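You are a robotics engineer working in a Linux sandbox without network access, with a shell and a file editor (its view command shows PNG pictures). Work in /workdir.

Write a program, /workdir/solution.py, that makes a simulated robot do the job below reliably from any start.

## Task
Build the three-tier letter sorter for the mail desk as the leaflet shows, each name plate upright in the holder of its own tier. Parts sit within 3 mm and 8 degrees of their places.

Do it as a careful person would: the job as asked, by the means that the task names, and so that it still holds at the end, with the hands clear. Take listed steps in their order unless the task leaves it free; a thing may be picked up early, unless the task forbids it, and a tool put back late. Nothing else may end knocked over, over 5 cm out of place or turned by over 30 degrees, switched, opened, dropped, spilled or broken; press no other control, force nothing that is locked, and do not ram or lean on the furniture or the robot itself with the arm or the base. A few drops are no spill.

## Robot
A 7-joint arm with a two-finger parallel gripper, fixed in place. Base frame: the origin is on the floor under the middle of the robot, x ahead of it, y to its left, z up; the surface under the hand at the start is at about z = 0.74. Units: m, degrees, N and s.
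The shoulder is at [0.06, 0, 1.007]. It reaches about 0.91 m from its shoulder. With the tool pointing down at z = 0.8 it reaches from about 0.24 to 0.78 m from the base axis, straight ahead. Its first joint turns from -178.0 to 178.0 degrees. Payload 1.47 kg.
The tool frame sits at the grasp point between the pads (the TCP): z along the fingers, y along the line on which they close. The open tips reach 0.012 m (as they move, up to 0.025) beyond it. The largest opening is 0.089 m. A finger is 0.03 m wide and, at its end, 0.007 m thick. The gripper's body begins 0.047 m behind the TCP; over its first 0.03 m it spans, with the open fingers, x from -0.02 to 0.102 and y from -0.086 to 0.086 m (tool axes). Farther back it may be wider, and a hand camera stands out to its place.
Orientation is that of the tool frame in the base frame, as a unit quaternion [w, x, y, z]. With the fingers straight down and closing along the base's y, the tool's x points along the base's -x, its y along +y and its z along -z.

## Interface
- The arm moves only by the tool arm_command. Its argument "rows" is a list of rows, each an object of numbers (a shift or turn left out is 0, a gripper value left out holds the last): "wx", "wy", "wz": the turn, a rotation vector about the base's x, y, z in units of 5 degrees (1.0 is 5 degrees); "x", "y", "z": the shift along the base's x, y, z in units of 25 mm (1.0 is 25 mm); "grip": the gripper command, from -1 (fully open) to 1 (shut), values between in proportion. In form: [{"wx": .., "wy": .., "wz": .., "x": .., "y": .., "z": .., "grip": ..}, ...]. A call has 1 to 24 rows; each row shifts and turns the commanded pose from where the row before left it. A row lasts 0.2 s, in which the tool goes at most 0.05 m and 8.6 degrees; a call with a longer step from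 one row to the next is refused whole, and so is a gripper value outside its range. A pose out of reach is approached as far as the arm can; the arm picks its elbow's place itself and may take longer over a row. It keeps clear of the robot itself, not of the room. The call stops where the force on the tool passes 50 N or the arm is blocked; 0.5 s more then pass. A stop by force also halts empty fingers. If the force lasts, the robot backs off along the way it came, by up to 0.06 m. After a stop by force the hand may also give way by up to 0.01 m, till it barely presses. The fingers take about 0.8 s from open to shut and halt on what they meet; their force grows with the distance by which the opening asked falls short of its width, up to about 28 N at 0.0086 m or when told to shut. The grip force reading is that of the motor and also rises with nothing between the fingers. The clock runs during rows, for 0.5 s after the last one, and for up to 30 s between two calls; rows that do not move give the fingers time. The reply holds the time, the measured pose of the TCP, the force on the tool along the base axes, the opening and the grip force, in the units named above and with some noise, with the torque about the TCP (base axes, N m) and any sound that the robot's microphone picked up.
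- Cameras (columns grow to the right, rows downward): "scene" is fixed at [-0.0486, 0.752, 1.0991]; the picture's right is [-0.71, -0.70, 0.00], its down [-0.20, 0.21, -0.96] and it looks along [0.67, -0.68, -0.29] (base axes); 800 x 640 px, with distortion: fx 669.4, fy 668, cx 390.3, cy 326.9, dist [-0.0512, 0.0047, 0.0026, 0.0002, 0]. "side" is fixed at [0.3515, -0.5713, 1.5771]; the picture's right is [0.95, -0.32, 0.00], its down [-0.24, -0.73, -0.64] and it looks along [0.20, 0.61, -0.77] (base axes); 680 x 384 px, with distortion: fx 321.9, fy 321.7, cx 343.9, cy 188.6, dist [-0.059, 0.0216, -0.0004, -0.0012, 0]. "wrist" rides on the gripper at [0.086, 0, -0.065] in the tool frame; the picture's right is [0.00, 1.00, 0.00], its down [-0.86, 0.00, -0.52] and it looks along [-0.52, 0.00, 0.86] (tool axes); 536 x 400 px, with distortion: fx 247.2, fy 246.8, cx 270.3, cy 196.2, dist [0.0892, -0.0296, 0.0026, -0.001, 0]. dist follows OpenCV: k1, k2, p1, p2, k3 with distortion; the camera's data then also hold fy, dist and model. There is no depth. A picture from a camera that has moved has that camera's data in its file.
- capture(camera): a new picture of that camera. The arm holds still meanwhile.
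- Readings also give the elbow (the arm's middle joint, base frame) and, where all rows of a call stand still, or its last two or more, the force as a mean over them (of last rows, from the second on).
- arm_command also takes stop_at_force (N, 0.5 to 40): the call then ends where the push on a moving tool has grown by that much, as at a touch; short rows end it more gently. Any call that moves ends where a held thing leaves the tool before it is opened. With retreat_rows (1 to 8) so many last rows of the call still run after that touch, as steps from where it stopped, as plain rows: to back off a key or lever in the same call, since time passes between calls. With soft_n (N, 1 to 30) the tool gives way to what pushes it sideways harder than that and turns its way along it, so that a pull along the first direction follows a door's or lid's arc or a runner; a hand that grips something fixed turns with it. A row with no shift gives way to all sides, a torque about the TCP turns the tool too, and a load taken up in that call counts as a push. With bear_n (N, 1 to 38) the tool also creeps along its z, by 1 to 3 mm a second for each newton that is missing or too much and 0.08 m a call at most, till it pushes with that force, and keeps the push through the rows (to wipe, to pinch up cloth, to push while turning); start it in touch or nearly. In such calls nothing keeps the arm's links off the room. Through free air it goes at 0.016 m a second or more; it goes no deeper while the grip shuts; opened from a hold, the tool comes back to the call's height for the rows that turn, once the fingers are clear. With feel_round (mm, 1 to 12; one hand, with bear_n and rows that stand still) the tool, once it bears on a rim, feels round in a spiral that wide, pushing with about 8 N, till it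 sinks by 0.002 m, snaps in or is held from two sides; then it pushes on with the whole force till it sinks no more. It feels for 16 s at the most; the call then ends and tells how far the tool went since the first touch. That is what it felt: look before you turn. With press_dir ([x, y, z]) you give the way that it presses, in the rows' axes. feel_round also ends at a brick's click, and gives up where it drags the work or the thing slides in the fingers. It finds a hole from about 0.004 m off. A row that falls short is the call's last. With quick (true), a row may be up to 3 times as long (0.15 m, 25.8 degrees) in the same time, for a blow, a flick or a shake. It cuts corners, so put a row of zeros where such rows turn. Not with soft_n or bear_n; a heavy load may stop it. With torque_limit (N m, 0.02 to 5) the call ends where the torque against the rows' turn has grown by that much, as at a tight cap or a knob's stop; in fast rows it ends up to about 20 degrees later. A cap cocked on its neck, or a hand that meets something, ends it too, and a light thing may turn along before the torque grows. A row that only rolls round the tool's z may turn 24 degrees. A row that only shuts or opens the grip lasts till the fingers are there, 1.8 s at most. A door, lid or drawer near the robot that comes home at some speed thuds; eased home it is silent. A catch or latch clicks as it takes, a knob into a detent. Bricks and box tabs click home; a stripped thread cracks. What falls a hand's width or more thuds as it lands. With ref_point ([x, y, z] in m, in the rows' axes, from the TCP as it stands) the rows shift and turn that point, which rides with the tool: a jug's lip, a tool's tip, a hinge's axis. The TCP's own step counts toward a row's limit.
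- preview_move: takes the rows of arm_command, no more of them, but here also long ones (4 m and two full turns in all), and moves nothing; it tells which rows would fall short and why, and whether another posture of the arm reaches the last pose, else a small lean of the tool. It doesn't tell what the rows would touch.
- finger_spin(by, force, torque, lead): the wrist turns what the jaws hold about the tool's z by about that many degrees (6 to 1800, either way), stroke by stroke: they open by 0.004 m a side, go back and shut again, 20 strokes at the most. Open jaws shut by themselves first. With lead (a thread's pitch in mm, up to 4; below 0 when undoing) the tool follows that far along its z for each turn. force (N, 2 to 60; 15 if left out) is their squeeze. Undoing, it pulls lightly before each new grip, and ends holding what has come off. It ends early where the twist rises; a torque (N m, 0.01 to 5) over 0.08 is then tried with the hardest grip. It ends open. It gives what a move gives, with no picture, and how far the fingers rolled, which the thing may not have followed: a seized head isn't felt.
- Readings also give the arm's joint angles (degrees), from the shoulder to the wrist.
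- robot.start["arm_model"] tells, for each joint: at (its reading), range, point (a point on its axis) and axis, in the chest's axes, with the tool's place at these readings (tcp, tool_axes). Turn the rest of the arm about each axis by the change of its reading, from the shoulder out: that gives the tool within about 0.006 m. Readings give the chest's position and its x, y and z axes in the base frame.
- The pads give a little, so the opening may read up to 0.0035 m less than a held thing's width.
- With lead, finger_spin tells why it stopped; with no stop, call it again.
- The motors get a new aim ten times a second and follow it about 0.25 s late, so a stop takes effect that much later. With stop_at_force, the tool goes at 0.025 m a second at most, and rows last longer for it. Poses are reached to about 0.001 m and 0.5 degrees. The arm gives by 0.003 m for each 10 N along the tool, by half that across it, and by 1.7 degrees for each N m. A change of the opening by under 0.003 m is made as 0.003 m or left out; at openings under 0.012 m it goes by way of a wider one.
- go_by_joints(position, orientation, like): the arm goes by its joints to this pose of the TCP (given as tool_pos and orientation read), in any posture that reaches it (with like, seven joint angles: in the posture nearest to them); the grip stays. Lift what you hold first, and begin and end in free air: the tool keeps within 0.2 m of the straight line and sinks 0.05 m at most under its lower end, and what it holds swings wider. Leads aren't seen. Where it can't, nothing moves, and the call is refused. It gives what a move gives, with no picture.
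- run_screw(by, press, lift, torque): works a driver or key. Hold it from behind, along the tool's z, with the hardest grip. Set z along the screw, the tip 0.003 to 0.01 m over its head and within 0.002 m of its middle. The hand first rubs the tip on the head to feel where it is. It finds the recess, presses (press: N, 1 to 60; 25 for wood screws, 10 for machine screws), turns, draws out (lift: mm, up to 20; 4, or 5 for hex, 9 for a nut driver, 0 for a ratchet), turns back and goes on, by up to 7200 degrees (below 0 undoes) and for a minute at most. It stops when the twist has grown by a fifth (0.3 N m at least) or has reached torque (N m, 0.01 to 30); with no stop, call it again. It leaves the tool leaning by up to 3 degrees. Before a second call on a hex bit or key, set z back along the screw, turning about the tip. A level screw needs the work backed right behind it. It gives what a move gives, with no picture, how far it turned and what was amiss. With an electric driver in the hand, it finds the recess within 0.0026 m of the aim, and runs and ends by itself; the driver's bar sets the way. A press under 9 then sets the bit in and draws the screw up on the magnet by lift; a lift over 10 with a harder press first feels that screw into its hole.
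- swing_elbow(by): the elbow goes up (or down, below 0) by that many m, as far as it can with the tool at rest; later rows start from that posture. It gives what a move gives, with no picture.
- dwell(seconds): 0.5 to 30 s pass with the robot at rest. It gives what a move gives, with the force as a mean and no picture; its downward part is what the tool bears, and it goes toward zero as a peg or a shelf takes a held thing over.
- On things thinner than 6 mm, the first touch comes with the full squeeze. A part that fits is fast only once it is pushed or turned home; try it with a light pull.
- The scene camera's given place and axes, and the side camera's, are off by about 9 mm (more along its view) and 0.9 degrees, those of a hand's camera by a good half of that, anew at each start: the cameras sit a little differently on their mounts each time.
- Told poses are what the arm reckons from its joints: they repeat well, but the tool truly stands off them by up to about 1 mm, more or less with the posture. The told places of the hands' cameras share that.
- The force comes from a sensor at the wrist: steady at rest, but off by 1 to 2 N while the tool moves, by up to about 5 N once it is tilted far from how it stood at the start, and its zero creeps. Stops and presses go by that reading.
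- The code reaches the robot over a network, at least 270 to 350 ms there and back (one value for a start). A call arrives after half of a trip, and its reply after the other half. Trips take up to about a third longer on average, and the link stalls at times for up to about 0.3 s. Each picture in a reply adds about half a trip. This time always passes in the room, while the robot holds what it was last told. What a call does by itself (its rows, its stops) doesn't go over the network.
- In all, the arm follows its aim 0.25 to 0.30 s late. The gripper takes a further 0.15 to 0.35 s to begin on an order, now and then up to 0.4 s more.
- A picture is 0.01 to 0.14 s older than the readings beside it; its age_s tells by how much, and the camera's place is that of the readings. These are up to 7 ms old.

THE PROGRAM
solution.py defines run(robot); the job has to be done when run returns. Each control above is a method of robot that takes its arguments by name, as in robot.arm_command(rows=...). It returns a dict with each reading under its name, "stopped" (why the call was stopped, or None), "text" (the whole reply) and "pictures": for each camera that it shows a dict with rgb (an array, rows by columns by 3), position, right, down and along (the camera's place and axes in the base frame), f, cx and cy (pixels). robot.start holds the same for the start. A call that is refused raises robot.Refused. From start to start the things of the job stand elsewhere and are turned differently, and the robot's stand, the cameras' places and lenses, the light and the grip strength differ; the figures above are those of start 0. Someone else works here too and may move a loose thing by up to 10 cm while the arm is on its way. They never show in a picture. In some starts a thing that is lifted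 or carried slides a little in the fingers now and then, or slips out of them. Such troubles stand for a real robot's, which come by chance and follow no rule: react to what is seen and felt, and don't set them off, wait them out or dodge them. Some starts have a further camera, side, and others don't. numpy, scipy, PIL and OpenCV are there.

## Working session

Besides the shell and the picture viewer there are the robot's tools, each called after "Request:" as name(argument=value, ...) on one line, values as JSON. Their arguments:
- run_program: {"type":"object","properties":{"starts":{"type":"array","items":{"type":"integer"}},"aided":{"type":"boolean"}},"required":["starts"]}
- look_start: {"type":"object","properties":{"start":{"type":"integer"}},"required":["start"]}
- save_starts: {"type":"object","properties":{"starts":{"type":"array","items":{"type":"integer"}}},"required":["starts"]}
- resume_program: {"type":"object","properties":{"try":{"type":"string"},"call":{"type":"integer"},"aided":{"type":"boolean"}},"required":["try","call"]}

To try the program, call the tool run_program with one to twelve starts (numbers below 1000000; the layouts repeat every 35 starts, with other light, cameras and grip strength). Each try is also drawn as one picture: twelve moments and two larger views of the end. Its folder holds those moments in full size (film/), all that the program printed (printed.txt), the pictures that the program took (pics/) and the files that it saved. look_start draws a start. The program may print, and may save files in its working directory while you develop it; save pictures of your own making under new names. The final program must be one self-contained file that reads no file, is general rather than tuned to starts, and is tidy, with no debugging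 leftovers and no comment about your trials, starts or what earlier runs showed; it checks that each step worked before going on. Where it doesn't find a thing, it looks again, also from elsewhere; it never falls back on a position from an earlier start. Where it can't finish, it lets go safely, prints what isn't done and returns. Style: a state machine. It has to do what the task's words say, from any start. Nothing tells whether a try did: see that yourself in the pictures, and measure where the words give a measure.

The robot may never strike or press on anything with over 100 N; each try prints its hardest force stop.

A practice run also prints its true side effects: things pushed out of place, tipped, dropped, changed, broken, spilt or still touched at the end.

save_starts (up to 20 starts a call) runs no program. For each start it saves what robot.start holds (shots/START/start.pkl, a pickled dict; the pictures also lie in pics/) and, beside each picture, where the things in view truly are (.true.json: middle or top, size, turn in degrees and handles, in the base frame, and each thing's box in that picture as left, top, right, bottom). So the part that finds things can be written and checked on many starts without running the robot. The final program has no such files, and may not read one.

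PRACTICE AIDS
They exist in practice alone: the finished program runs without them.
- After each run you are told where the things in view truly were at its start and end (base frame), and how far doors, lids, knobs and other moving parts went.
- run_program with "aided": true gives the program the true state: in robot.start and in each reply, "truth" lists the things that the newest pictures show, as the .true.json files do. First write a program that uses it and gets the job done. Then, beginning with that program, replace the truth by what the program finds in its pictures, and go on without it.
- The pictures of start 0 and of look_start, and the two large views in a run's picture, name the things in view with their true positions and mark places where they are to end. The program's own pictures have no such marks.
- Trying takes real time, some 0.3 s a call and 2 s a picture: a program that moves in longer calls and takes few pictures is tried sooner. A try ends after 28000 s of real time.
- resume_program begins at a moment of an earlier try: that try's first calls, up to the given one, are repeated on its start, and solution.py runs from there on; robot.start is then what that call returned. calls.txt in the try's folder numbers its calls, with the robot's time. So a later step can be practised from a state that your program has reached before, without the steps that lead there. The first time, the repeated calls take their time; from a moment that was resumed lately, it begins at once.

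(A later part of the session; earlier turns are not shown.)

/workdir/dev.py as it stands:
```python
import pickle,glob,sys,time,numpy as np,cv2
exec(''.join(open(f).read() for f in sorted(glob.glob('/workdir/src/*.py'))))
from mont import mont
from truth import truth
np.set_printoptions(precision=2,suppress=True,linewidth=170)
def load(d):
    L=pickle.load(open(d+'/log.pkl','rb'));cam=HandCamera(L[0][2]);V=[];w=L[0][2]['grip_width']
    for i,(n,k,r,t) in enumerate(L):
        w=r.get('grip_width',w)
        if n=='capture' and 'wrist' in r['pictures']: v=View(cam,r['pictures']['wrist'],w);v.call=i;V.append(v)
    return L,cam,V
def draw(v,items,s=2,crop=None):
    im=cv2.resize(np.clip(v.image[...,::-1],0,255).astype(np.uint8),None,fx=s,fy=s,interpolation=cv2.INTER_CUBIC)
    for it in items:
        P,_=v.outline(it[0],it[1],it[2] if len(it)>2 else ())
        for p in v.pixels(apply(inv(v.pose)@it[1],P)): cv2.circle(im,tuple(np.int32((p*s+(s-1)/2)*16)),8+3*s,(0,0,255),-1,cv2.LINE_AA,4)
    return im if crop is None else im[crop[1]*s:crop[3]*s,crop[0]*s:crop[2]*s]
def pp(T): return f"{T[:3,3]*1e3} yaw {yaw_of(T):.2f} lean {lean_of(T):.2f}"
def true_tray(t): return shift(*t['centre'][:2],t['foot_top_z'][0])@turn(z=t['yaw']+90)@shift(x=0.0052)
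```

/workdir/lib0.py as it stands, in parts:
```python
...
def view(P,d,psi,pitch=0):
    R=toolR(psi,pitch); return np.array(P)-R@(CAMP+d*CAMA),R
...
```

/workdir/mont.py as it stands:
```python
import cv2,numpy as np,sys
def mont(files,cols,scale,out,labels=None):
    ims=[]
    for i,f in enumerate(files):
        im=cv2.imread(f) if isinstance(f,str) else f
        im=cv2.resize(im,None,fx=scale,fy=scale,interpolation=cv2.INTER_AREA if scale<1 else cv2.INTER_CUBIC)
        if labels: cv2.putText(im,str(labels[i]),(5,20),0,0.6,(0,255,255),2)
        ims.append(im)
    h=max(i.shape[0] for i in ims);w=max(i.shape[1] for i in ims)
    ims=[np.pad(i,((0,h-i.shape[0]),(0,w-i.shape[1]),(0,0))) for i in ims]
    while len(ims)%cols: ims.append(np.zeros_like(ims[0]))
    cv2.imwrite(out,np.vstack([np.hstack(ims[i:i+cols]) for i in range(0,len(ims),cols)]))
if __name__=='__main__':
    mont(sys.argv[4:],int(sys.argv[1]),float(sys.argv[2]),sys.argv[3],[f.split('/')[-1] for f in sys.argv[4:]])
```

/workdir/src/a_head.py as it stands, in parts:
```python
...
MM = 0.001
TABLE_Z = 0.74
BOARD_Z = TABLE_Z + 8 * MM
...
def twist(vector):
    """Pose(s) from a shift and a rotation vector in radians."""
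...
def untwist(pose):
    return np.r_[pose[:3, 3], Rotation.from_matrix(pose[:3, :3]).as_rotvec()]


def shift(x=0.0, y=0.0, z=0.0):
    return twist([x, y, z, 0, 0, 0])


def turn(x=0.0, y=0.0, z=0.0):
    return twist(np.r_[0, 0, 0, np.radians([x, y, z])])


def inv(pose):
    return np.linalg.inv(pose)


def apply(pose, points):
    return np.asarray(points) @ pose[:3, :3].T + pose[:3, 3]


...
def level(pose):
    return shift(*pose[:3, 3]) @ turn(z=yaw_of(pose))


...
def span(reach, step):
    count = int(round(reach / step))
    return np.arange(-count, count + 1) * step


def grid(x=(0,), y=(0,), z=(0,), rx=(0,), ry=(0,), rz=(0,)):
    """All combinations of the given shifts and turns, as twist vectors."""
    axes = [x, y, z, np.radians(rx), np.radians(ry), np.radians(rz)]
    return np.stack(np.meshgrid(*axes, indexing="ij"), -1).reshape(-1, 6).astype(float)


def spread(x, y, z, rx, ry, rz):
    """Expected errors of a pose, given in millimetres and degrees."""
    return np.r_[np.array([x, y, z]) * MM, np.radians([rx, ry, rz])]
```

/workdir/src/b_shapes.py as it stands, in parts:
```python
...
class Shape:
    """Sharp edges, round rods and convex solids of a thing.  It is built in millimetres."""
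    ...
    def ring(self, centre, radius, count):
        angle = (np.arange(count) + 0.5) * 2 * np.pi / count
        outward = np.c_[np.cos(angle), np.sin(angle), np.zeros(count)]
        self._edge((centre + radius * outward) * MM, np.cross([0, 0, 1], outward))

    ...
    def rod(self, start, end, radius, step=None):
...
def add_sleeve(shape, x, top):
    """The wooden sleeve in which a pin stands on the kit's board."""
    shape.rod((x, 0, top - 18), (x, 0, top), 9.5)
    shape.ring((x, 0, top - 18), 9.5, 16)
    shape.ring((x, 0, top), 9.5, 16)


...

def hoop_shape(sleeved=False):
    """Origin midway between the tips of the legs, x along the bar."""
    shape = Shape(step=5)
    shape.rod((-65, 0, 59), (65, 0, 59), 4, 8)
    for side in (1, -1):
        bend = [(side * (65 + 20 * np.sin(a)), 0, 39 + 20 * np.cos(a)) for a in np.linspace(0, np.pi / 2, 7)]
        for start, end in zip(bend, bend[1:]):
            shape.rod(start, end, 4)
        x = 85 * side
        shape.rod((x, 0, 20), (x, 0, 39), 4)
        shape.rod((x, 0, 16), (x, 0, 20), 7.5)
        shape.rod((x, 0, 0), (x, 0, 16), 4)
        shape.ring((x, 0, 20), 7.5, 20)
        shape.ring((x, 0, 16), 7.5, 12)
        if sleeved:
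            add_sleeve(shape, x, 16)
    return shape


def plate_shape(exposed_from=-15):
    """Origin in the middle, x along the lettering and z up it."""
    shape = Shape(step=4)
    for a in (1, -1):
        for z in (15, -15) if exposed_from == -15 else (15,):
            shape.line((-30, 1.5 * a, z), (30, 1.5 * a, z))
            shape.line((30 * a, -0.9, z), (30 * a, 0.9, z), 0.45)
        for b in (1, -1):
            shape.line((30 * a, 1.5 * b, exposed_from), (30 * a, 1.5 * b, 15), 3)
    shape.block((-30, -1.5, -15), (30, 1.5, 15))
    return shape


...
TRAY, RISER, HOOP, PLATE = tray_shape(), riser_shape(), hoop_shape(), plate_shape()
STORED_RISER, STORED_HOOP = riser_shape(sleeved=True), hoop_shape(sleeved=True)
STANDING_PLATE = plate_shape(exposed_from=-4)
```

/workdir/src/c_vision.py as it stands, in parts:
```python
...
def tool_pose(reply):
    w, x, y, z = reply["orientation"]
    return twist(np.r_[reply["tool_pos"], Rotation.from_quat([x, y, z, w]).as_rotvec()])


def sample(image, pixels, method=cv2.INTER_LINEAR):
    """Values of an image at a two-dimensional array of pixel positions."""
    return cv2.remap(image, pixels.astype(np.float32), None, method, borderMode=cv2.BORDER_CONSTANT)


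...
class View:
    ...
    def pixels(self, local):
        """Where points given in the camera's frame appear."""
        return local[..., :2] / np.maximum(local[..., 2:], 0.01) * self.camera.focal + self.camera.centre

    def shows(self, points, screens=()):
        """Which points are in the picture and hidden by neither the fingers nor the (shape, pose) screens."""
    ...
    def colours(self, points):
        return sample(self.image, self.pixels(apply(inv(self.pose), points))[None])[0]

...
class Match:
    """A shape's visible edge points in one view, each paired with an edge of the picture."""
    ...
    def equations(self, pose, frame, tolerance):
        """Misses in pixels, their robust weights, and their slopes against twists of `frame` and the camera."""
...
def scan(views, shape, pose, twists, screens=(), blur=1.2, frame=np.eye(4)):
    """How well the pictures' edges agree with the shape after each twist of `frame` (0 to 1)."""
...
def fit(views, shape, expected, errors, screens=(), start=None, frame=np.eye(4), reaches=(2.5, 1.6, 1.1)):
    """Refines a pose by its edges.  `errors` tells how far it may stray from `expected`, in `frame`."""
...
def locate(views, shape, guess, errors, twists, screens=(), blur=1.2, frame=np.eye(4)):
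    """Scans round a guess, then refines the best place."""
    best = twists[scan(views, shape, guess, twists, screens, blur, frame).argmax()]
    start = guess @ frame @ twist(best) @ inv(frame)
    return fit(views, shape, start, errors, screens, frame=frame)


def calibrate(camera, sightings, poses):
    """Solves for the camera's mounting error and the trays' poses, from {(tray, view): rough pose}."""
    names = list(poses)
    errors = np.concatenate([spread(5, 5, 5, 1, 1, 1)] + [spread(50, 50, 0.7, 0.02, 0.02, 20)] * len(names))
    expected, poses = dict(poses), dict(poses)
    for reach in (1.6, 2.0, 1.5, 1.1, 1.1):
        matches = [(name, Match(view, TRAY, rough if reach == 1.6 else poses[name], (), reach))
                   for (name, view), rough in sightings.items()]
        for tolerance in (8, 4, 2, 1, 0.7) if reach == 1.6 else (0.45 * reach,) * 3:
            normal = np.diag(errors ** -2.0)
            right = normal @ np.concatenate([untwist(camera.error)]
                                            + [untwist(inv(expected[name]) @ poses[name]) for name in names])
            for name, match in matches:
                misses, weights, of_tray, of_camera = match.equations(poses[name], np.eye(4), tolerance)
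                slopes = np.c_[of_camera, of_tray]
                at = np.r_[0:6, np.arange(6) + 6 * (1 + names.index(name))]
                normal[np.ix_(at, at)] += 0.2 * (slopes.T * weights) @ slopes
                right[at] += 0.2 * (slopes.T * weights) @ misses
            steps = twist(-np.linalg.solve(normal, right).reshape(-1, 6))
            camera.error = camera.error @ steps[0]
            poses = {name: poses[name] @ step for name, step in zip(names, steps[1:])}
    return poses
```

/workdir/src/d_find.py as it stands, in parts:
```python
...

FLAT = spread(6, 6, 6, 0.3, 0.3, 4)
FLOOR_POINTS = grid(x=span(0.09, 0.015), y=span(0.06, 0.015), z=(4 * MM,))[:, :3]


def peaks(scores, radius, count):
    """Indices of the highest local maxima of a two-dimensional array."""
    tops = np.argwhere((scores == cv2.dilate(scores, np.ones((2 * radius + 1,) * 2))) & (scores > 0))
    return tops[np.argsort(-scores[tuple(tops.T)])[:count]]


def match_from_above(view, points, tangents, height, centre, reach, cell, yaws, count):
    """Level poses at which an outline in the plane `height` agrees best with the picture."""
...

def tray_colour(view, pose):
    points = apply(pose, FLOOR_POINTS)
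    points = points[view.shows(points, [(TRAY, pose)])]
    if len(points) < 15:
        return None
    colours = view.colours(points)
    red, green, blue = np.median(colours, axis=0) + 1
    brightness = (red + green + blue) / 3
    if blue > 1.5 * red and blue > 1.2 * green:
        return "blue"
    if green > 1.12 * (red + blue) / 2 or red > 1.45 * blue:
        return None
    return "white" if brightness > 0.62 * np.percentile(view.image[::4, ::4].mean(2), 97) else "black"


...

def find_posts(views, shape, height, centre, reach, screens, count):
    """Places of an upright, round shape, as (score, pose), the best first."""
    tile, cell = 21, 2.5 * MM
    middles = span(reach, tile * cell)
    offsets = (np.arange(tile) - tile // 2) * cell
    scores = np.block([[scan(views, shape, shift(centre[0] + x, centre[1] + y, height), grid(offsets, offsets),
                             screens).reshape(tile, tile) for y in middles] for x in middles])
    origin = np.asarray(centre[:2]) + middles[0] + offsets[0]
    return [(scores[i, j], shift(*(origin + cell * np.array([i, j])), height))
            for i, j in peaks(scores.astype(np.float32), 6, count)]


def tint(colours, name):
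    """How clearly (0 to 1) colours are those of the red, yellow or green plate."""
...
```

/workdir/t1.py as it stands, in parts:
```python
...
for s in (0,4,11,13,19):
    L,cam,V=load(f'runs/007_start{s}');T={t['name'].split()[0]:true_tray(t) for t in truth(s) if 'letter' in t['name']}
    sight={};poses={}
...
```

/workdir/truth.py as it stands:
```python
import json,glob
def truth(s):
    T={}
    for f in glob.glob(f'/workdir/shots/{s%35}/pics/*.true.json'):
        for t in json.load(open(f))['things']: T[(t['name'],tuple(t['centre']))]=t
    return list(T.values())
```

View /workdir/v/a.png

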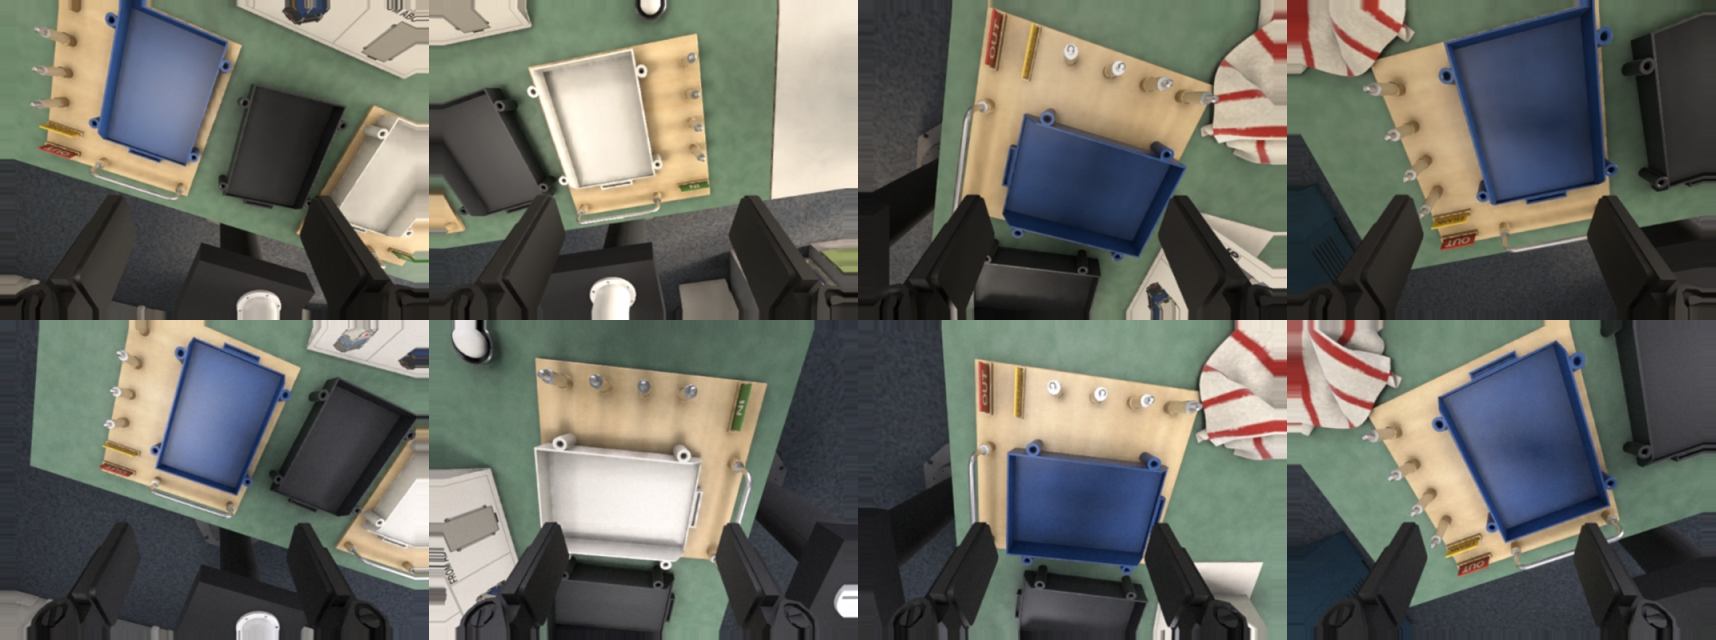

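```bash
cd /workdir; python3 - <<'E'
s=open('src/d_find.py').read()
a=s.index('def tray_colour');b=s.index('def find_posts')
s=s[:a]+'''def median_colour(view, shape, pose, points):
    points = apply(pose, points)
    points = points[view.shows(points, [(shape, pose)])]
    return np.median(view.colours(points), axis=0) + 1 if len(points) >= 8 else None


def tray_colour(view, pose):
    """Judged by the walls, which unlike the floor catch no glare."""
    floor, walls = (median_colour(view, TRAY, pose, points) for points in (FLOOR_POINTS, WALL_POINTS))
    if floor is None or walls is None or floor[1] > 1.12 * floor[::2].mean() or floor[0] > 1.45 * floor[2]:
        return None
    if walls[2] > 1.5 * walls[0] and floor[2] > 1.15 * floor[0] and walls[2] > 1.2 * walls[1] + 3:
        return "blue"
    return "white" if walls.mean() > 0.4 * np.percentile(view.image[::4, ::4].mean(2), 97) else "black"


def find_trays(view, centre, reach, floor=BOARD_Z):
    """The best fit for each colour of tray whose middle lies within `reach` of `centre`."""
    rim = TRAY.points[:, 2] > 38 * MM
    guesses = [guess @ shift(z=-0.04) for guess in match_from_above(
        view, TRAY.points[rim], TRAY.tangents[rim], floor + 38 * MM, centre, reach, 2.5 * MM, np.arange(0, 360, 3.0), 24)]
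    found = {}
    for guess in [guess for guess in guesses if tray_colour(view, guess)][:10]:
        for flip in (0, 180):
            result = locate([view], TRAY, guess @ turn(z=flip), FLAT,
                            grid(span(0.006, 0.002), span(0.006, 0.002), span(0.012, 0.004), rz=span(2, 2)))
            colour = tray_colour(view, result.pose)
            if colour and result.count > 200 and result.support > (found[colour].support if colour in found else 0.58):
                found[colour] = result
    return found


'''+s[b:]
s=s.replace('''z=(4 * MM,))[:, :3]
''','''z=(4 * MM,))[:, :3]
WALL_POINTS = np.vstack([grid(x=span(0.09, 0.01), y=(-0.0828, 0.0828), z=(0.022,)),
                         grid(x=(0.1168,), y=span(0.07, 0.01), z=(0.022,))])[:, :3]
PLATE_FACE = grid(x=span(0.026, 0.0065), z=(0.001, 0.007, 0.013))[:, :3]
''')
s+='''def tint_at(views, name, points):
    """Mean tint over the views at an array of points."""
    return np.mean([tint(sample(view.image, view.pixels(apply(inv(view.pose), points))), name) for view in views], 0)


def find_risers(views, centre, reach, screens):
    """Fits of the risers that stand in sleeves."""
    results = [fit(views, STORED_RISER, pose, UPRIGHT, screens)
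               for _, pose in find_posts(views, STORED_RISER, BOARD_Z + 38 * MM, centre, reach, screens, 10)]
    return results


def find_hoops(views, centre, reach, screens):
    """Fits of the hoops that stand in sleeves."""
    legs = [pose[:3, 3] for _, pose in find_posts(views, STORED_LEG, BOARD_Z + 2 * MM, centre, reach, screens, 30)]
    results = []
    for one, other in itertools.combinations(legs, 2):
        if abs(np.linalg.norm(one - other) - 170 * MM) < 6 * MM:
            guess = shift(*(one + other) / 2) @ turn(z=np.degrees(np.arctan2(*(one - other)[1::-1])))
            results.append(fit(views, STORED_HOOP, guess, spread(3, 3, 0.5, 0.5, 0.1, 2), screens))
    return results


def find_plate(views, name, centre, reach, screens):
    """Fits of a plate of that colour standing upright on the board."""
    cell, height = 3 * MM, BOARD_Z + 15 * MM
    steps = span(reach, cell)
    places = grid(centre[0] + steps, centre[1] + steps, (height + 8 * MM,))[:, :3].reshape(len(steps), -1, 3)
    votes = cv2.GaussianBlur(tint_at(views, name, places).astype(np.float32) ** 2, (0, 0), 2.5)
    offsets = grid(span(0.021, 0.0015), span(0.009, 0.0015), rz=(-3, 0, 3))
    results = []
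    for i, j in peaks(votes, 8, 4):
        options = []
        for yaw in range(0, 180, 9):
            guess = shift(*places[i, j, :2], height) @ turn(z=yaw)
            poses = guess @ twist(offsets)
            faces = PLATE_FACE @ poses[:, :3, :3].transpose(0, 2, 1) + poses[:, None, :3, 3]
            scores = tint_at(views, name, faces).mean(1) * scan(views, STANDING_PLATE, guess, offsets, screens)
            options.append((scores.max(), poses[scores.argmax()]))
        result = fit(views, STANDING_PLATE, max(options, key=lambda option: option[0])[1],
                     spread(2, 2, 0.5, 1, 0.2, 3), screens)
        result.tint = tint_at(views, name, apply(result.pose, PLATE_FACE)[None]).mean()
        results.append(result)
    return results


'''
s=s.replace("FLOOR_POINTS =","UPRIGHT = spread(3, 3, 0.5, 0.2, 0.2, 0.01)\nFLOOR_POINTS =",1)
open('src/d_find.py','w').write(s)
s=open('src/b_shapes.py').read()
a=s.index('def hoop_shape');b=s.index('def plate_shape')
s=s[:a]+'''def add_leg(shape, x, sleeved):
    shape.rod((x, 0, 20), (x, 0, 39), 4)
    shape.rod((x, 0, 16), (x, 0, 20), 7.5)
    shape.rod((x, 0, 0), (x, 0, 16), 4)
    shape.ring((x, 0, 20), 7.5, 20)
    shape.ring((x, 0, 16), 7.5, 12)
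    if sleeved:
        add_sleeve(shape, x, 16)
    return shape


def hoop_shape(sleeved=False):
    """Origin midway between the tips of the legs, x along the bar."""
    shape = Shape(step=5)
    shape.rod((-65, 0, 59), (65, 0, 59), 4, 8)
    for side in (1, -1):
        bend = [(side * (65 + 20 * np.sin(a)), 0, 39 + 20 * np.cos(a)) for a in np.linspace(0, np.pi / 2, 7)]
        for start, end in zip(bend, bend[1:]):
            shape.rod(start, end, 4)
        add_leg(shape, 85 * side, sleeved)
    return shape


'''+s[b:]
s=s.replace("STANDING_PLATE =","STORED_LEG = add_leg(Shape(step=5), 0, sleeved=True)\nSTANDING_PLATE =")
open('src/b_shapes.py','w').write(s)
E
cat > t2.py <<'E'
from dev import *
for s in map(int,sys.argv[1:]):
    L,cam,V=load(f'runs/007_start{s}');TT=truth(s);T={t['name'].split()[0]:true_tray(t) for t in TT if 'letter' in t['name']}
    sight={};poses={};t0=time.time()
    for v in V[:2]:
        for c,f in find_trays(v,(0.5,v.pose[1,3]),0.3).items():
            sight[c,v]=f.pose;poses[c]=level(f.pose);poses[c][2,3]=TABLE_Z if c=='black' else BOARD_Z
    for i,v in enumerate(V[2:]):
        poses=calibrate(cam,sight,poses)
        c='white' if i<2 else 'blue'
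        f=locate([v],TRAY,poses[c],FLAT,grid(span(.006,.002),span(.006,.002),span(.006,.003)));sight[c,v]=f.pose
        if i in(1,3,5):print('   he',untwist(cam.error)*[1e3,1e3,1e3,57.3,57.3,57.3],round(f.support,2))
    poses=calibrate(cam,sight,poses);print(s,'he',untwist(cam.error)*[1e3,1e3,1e3,57.3,57.3,57.3],time.time()-t0)
    print('  ',{c:(poses[c]-T[c])[:3,3]*1e3 for c in poses})
    scr=[(TRAY,p) for p in poses.values()]
    def err(f,n): return min((np.linalg.norm(f.pose[:2,3]-t['centre'][:2])*1e3 for t in TT if n in t['name']))
    def show(n,R): print('  ',n,round(time.time()-t0,1),' '.join(f"{f.support:.2f}/{f.count}/{err(f,n):.1f}"+(f"/t{f.tint:.2f}" if hasattr(f,'tint') else '') for f in sorted(R,key=lambda f:-f.support)[:7]))
    for c,vs in(('white',V[2:4]),('blue',V[4:6])):
        t0=time.time();C=poses[c][:3,3];scr=[(TRAY,poses[c])]
        show('riser',find_risers(vs,C,0.24,scr));show('hoop',find_hoops(vs,C,0.24,scr))
        for n in(('green',) if c=='white' else ('red','yellow')): show(n,find_plate(vs,n,C,0.26,scr))
E
python3 t2.py 0 11 13
```

```text
   he [ 3.92 -1.73 -6.64  0.62 -0.01 -0.85] 0.87
   he [-0.42 -0.16 -6.3   0.7   0.58 -1.51] 0.81
   he [ 1.45 -1.62 -4.92  0.33  0.07 -0.66] 0.76
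0 he [ 1.97 -1.75 -4.94  0.32 -0.03 -0.54] 3.983931303024292
   {'blue': array([-0.68, -0.19, -0.16]), 'black': array([-2.64,  0.24, -0.23]), 'white': array([-1.64,  0.04, -0.1 ])}
   riser 0.5 0.98/1/291.2 0.78/13/276.8 0.47/40/329.9 0.44/66/208.7 0.39/30/422.1 0.29/45/400.5 0.24/62/349.3
   hoop 1.0 0.72/291/1.9 0.58/150/165.9 0.52/33/389.4 0.43/183/198.2 0.42/320/252.9 0.42/28/419.5 0.39/188/341.6
   green 1.4 0.74/107/1.3/t0.70 0.74/107/1.3/t0.70
   riser 0.6 0.98/1/91.0 0.90/5/111.7 0.77/220/1.6 0.76/221/1.6 0.75/224/1.6 0.48/18/150.7 0.37/54/139.6
   hoop 1.0 0.72/267/1.6 0.48/323/250.7 0.47/174/187.4 0.46/336/329.1 0.43/257/220.5 0.32/241/344.4 0.32/68/348.7
   red 1.7 0.54/64/386.9/t0.47 0.53/12/380.5/t0.61 0.44/112/340.6/t0.65 0.41/81/342.3/t0.60
   yellow 1.9 0.82/107/2.0/t0.82
   he [-5.92  4.09 11.29 -0.46  0.68 -0.3 ] 0.82
   he [-4.87  5.56 10.5  -0.58  1.34 -0.84] 0.64
   he [-5.3   2.38  9.41 -0.69  1.19 -1.43] 0.71
11 he [-2.67  3.36  8.31 -0.33  0.53 -0.7 ] 3.894683837890625
   {'black': array([ 2.41,  0.12, -0.24]), 'blue': array([0.94, 0.28, 0.68]), 'white': array([0.64, 0.87, 0.7 ])}
   riser 0.5 0.73/209/2.7 0.73/222/2.2 0.73/223/2.2 0.72/220/3.0 0.23/1/278.8 0.22/7/231.5 0.08/10/260.8
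   hoop 1.0 0.68/344/2.0 0.50/246/168.0 0.49/221/164.6 0.40/310/255.9 0.34/237/81.6 0.33/207/212.1 0.33/104/59.1
   green 1.4 0.77/112/2.0/t0.65 0.76/112/2.0/t0.65
   riser 0.5 0.73/210/0.6 0.73/220/1.4 0.71/223/0.2 0.58/10/171.5 0.47/89/111.7 0.45/34/425.5 0.00/0/323.4
   hoop 1.0 0.51/59/424.5 0.50/196/384.5 0.43/265/331.0 0.42/325/253.8 0.38/101/395.8 0.37/170/202.3 0.36/315/146.4
   red 1.7 0.78/108/1.7/t0.64 0.49/86/343.3/t0.67 0.40/112/317.1/t0.69 0.31/51/341.1/t0.69
   yellow 1.9 0.73/110/2.6/t0.95
   he [ 1.06 -5.13 -5.68  0.28 -0.09  0.32] 0.86
   he [ -0.13 -12.39  -8.32   0.31  -0.51   0.34] 0.52
   he [  4.98 -11.27  -9.79   0.65  -1.67   1.75] 0.45
13 he [  9.5   -5.95 -10.     1.36  -2.49   1.86] 3.7413270473480225
   {'blue': array([-1.65,  2.75, -0.39]), 'black': array([-2.68,  3.1 , -0.42]), 'white': array([1.37, 2.02, 0.15])}
   riser 0.6 0.75/5/449.4 0.55/25/361.8 0.52/206/5.9 0.50/92/264.5 0.26/111/367.1 0.25/4/351.5 0.14/5/279.4
   hoop 1.0 0.53/349/12.3 0.40/344/255.5 0.39/314/261.4 0.38/134/350.0 0.38/141/346.4 0.36/235/183.4 0.33/92/368.4
   green 1.2 0.49/108/14.2/t0.59
   riser 0.5 0.72/12/401.6 0.71/10/402.8 0.49/21/160.9 0.36/38/280.7 0.00/0/309.4 0.00/0/275.4 0.00/0/268.4
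   hoop 1.0 0.84/11/419.6 0.84/11/418.0 0.81/12/416.5 0.53/284/14.3 0.53/85/392.9 0.43/207/393.5 0.36/230/417.1
   red 1.6 0.73/97/15.4/t0.30 0.52/89/360.8/t0.41 0.51/65/362.0/t0.41 0.39/112/335.1/t0.63
   yellow 1.8 0.65/96/15.3/t0.48
```

```bash
cd /workdir; cat > t3.py <<'E'
from dev import *
for s in map(int,sys.argv[1:]):
    L,cam,V=load(f'runs/007_start{s}');TT=truth(s);T={t['name'].split()[0]:true_tray(t) for t in TT if 'letter' in t['name']}
    sight={};poses={}
    for v in V:
        for c,f in find_trays(v,(0.48,0.3 if v.pose[1,3]>0.1 else -0.15),0.3).items():
            g=fit([v],TRAY,f.pose,spread(9,9,9,2,2,2))
            sight[c,v]=g.pose;poses[c]=level(f.pose);poses[c][2,3]=TABLE_Z if c=='black' else BOARD_Z
            print(v.call,c,round(f.support,2),round(g.support,2),untwist(inv(T[c])@g.pose)*[1e3,1e3,1e3,57.3,57.3,57.3],'moved',untwist(inv(tool_pose(L[v.call-1][2]))@v.tool)*[1e3,1e3,1e3,57.3,57.3,57.3])
    for k in range(3):
        poses=calibrate(cam,sight,poses);print(s,'he',untwist(cam.error)*[1e3,1e3,1e3,57.3,57.3,57.3])
E
python3 t3.py 13
```

```text
4 blue 0.82 0.82 [-8.05 -2.06 -3.41  0.07  0.27 -0.05] moved [ 1.42  0.29  0.33 -0.07  0.05 -0.05]
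4 black 0.78 0.79 [ 7.86  1.75 -2.74  0.14 -0.31  0.29] moved [ 1.42  0.29  0.33 -0.07  0.05 -0.05]
6 white 0.9 0.9 [ 1.63  7.2  -2.96  0.15 -0.13  0.01] moved [ 0.75  0.28  0.58 -0.23  0.17  0.11]
8 white 0.84 0.84 [ 8.13 -1.16 -2.82 -0.04 -0.41  0.07] moved [ 1.12 -0.15  0.77 -0.02  0.12 -0.04]
10 white 0.87 0.87 [-5.91  5.66 -3.34  0.26  0.29  0.01] moved [ 1.27  0.39  0.61 -0.03  0.01  0.1 ]
12 blue 0.79 0.8 [ 3.9  -8.05 -2.93 -0.31 -0.31  0.08] moved [ 0.37  0.36  0.16  0.09 -0.01 -0.03]
14 blue 0.84 0.84 [-7.79  1.94 -3.41  0.17  0.37  0.04] moved [ 0.84 -0.21  1.27 -0.24  0.08 -0.15]
14 black 0.79 0.79 [ 7.44 -1.17 -3.81  0.33 -0.41  0.3 ] moved [ 0.84 -0.21  1.27 -0.24  0.08 -0.15]
16 blue 0.8 0.8 [ 8.32 -4.38 -1.64 -0.08 -0.38  0.03] moved [ 0.06  0.2   0.22 -0.07 -0.04  0.19]
18 blue 0.78 0.78 [-6.48  5.55 -1.5   0.29  0.28 -0.07] moved [ 1.14 -0.21  0.33  0.01  0.04 -0.01]
13 he [ 0.15 -5.91 -5.9   0.27  0.05 -0.04]
13 he [ -2.85 -13.93 -11.28  -0.15   0.63  -0.1 ]
13 he [ -1.77 -18.87 -17.3    0.04   0.36  -0.48]
```

```bash
cd /workdir; python3 - <<'E'
s=open('src/c_vision.py').read()
a=s.index('def calibrate')
s=s[:a]+'''def calibrate(camera, sightings, poses):
    """Solves for the camera's mounting error and returns the trays' poses.

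    `sightings` holds (tray's colour, view, tray's pose in the camera's frame); `poses` the rough poses.
    """
    names = list(poses)
    errors = np.concatenate([spread(5, 5, 5, 1, 1, 1)] + [spread(50, 50, 1, 0.02, 0.02, 20)] * len(names))
    expected, poses = dict(poses), dict(poses)
    matches = [(name, Match(view, TRAY, view.pose @ seen, (), 1.1)) for name, view, seen in sightings]
    for tolerance in (20, 10, 5, 3, 2, 1.5, 1, 1):
        normal = np.diag(errors ** -2.0)
        right = normal @ np.concatenate([untwist(camera.error)]
                                        + [untwist(inv(expected[name]) @ poses[name]) for name in names])
        for name, match in matches:
            misses, weights, of_tray, of_camera = match.equations(poses[name], np.eye(4), tolerance)
            slopes = np.c_[of_camera, of_tray]
            at = np.r_[0:6, np.arange(6) + 6 * (1 + names.index(name))]
            normal[np.ix_(at, at)] += 0.2 * (slopes.T * weights) @ slopes
            right[at] += 0.2 * (slopes.T * weights) @ misses
        steps = twist(-np.linalg.solve(normal, right).reshape(-1, 6))
        camera.error = camera.error @ steps[0]
        poses = {name: poses[name] @ step for name, step in zip(names, steps[1:])}
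    return poses


'''
open('src/c_vision.py','w').write(s)
s=open('src/d_find.py').read()
s=s.replace("FLAT = spread(6, 6, 6, 0.3, 0.3, 4)","FLAT = spread(6, 6, 6, 0.7, 0.7, 4)")
open('src/d_find.py','w').write(s)
s=open('t2.py').read()
s=s.replace("sight={}","sight=[]").replace("sight[c,v]=f.pose","sight.append((c,v,inv(v.pose)@f.pose))").replace("f.support,2))","f.support,2),end='')")
s=s.replace("sorted(R,key","sorted([r for r in R if r.count>60],key").replace("[:7]","[:5]")
open('t2.py','w').write(s)
E
python3 t2.py 0 4 11 13 19
```

```text
   he [ 2.18 -0.85 -5.07  0.45 -0.14 -0.32] 0.87   he [ 2.51 -1.37 -4.87  0.37 -0.15 -0.3 ] 0.81   he [ 2.03 -1.42 -4.93  0.39 -0.08 -0.33] 0.750 he [ 2.38 -1.44 -4.98  0.39 -0.13 -0.35] 3.4356353282928467
   {'blue': array([-0.69, -0.17, -0.1 ]), 'black': array([-1.31,  0.01, -0.24]), 'white': array([-1.43, -0.05, -0.05])}
   riser 0.6 0.49/88/259.1
   hoop 1.1 0.71/289/1.5 0.56/150/166.3 0.41/172/199.5 0.40/314/251.8 0.39/188/341.7
   green 1.5 0.73/107/1.6/t0.70 0.73/107/1.6/t0.70
   riser 0.6 0.77/220/1.2 0.76/224/1.1 0.75/221/1.1 0.73/220/1.1 0.47/65/337.5
   hoop 1.0 0.72/268/1.6 0.48/182/187.6 0.47/322/251.7 0.47/336/328.9 0.44/249/222.0
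   red 1.7 0.51/63/387.4/t0.47 0.45/63/368.6/t0.35 0.45/112/317.9/t0.63 0.41/81/343.7/t0.59
   yellow 1.9 0.83/107/1.4/t0.82
   he [ 1.92  6.03 -0.01  0.22 -0.08 -0.06] 0.88   he [ 1.48  5.73 -0.06  0.14 -0.02 -0.23] 0.86   he [ 1.66  5.72 -0.03  0.18 -0.05 -0.24] 0.84 he [ 1.55  5.82 -0.13  0.19 -0.04 -0.24] 3.4164795875549316
   {'blue': array([ 0.07,  1.45, -0.45]), 'white': array([ 1.58,  1.14, -0.11]), 'black': array([ 0.73,  1.38, -0.12])}
   riser 0.5 0.76/225/3.1 0.75/220/2.1 0.74/224/2.4
   hoop 1.1 0.77/218/1.6 0.57/166/238.5 0.54/159/237.5 0.47/311/43.5 0.47/343/255.0
   green 1.5 0.76/108/2.5/t0.51 0.76/108/2.5/t0.51
   riser 0.6 0.80/222/1.7 0.79/220/2.0 0.75/221/1.1 0.49/128/111.8
   hoop 1.1 0.51/161/248.5 0.48/303/330.9 0.47/82/378.6 0.47/205/384.6 0.46/120/386.7
   red 1.7 0.43/61/348.7/t0.73 0.43/112/341.3/t0.66
   yellow 2.0 0.88/108/1.2/t0.96
   he [-3.12  4.05  8.73 -0.09  0.59 -0.48] 0.82   he [-2.67  3.77  8.57 -0.17  0.48 -0.03] 0.81   he [-2.76  3.77  8.18 -0.2   0.49  0.01] 0.7511 he [-2.24  3.93  7.88 -0.18  0.41 -0.05] 3.3933801651000977
   {'black': array([0.68, 0.18, 1.39]), 'blue': array([0.85, 0.08, 0.71]), 'white': array([1.41, 0.53, 0.87])}
   riser 0.5 0.75/223/0.9 0.75/221/0.9 0.74/197/1.2 0.73/220/1.4 0.17/100/225.0
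   hoop 1.0 0.68/340/1.1 0.54/215/165.6 0.52/245/169.9 0.43/125/320.6 0.38/310/254.2
   green 1.4 0.76/112/0.6/t0.66 0.75/112/0.6/t0.66
   riser 0.5 0.77/223/1.3 0.74/206/1.0 0.73/220/1.3 0.46/89/114.2
   hoop 1.0 0.50/197/385.1 0.44/265/331.7 0.43/324/254.5 0.41/256/338.9 0.39/101/395.2
   red 1.7 0.81/108/0.7/t0.61 0.51/87/345.3/t0.40 0.40/112/318.8/t0.69
   yellow 1.9 0.86/112/1.1/t0.96
   he [ 0.93 -5.06 -5.8   0.29 -0.08  0.34] 0.86   he [ 0.23 -6.1  -5.77  0.25  0.02 -0.16] 0.85   he [ 0.33 -5.73 -5.82  0.3   0.02 -0.1 ] 0.7813 he [ 0.15 -5.82 -6.    0.28  0.05 -0.06] 3.219592332839966
   {'blue': array([0.92, 0.57, 0.16]), 'black': array([ 1.36,  0.49, -0.62]), 'white': array([ 1.75, -0.86,  0.13])}
   riser 0.5 0.76/225/1.6 0.49/76/261.8 0.12/87/395.8
   hoop 1.0 0.69/365/1.7 0.52/229/167.5 0.50/258/26.0 0.48/333/254.4 0.41/158/190.0
   green 1.4 0.72/108/1.8/t0.72 0.72/108/1.8/t0.72
   riser 0.6 0.81/219/1.2 0.80/220/1.3 0.78/181/1.0
   hoop 1.1 0.77/285/0.7 0.52/167/223.5 0.50/235/384.0 0.49/264/331.9 0.46/256/339.1
   red 1.9 0.86/96/0.6/t0.60 0.50/85/356.3/t0.52 0.46/67/351.0/t0.69 0.46/112/324.7/t0.61
   yellow 2.1 0.87/92/1.2/t0.84
   he [0.56 0.01 4.06 0.02 0.02 0.04] 0.89   he [ 2.19 -0.94  3.71 -0.   -0.13  0.6 ] 0.87   he [ 1.38 -0.54  3.75  0.06 -0.01  0.5 ] 0.7919 he [ 1.58 -0.77  3.42  0.01 -0.06  0.52] 3.399956464767456
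   {'blue': array([ 1.24, -0.59,  0.29]), 'white': array([ 1.31, -0.54,  0.75]), 'black': array([ 1.05,  0.15, -0.73])}
   riser 0.6 0.76/220/1.5 0.75/221/1.2 0.75/220/1.7 0.73/201/1.5
   hoop 1.0 0.79/245/1.0 0.56/271/29.5 0.48/320/254.1 0.46/182/203.4 0.41/206/289.7
   green 1.4 0.74/107/1.1/t0.75 0.74/107/1.1/t0.75
   riser 0.5 0.81/212/1.6 0.81/222/1.8 0.77/224/1.7 0.48/88/248.3
   hoop 1.0 0.77/279/1.4 0.53/74/430.6 0.51/103/368.5 0.51/101/362.2 0.50/111/344.4
   red 1.6 0.49/69/394.6/t0.65 0.47/112/345.6/t0.55 0.45/112/323.5/t0.60
   yellow 1.8 0.87/107/1.6/t0.90
```

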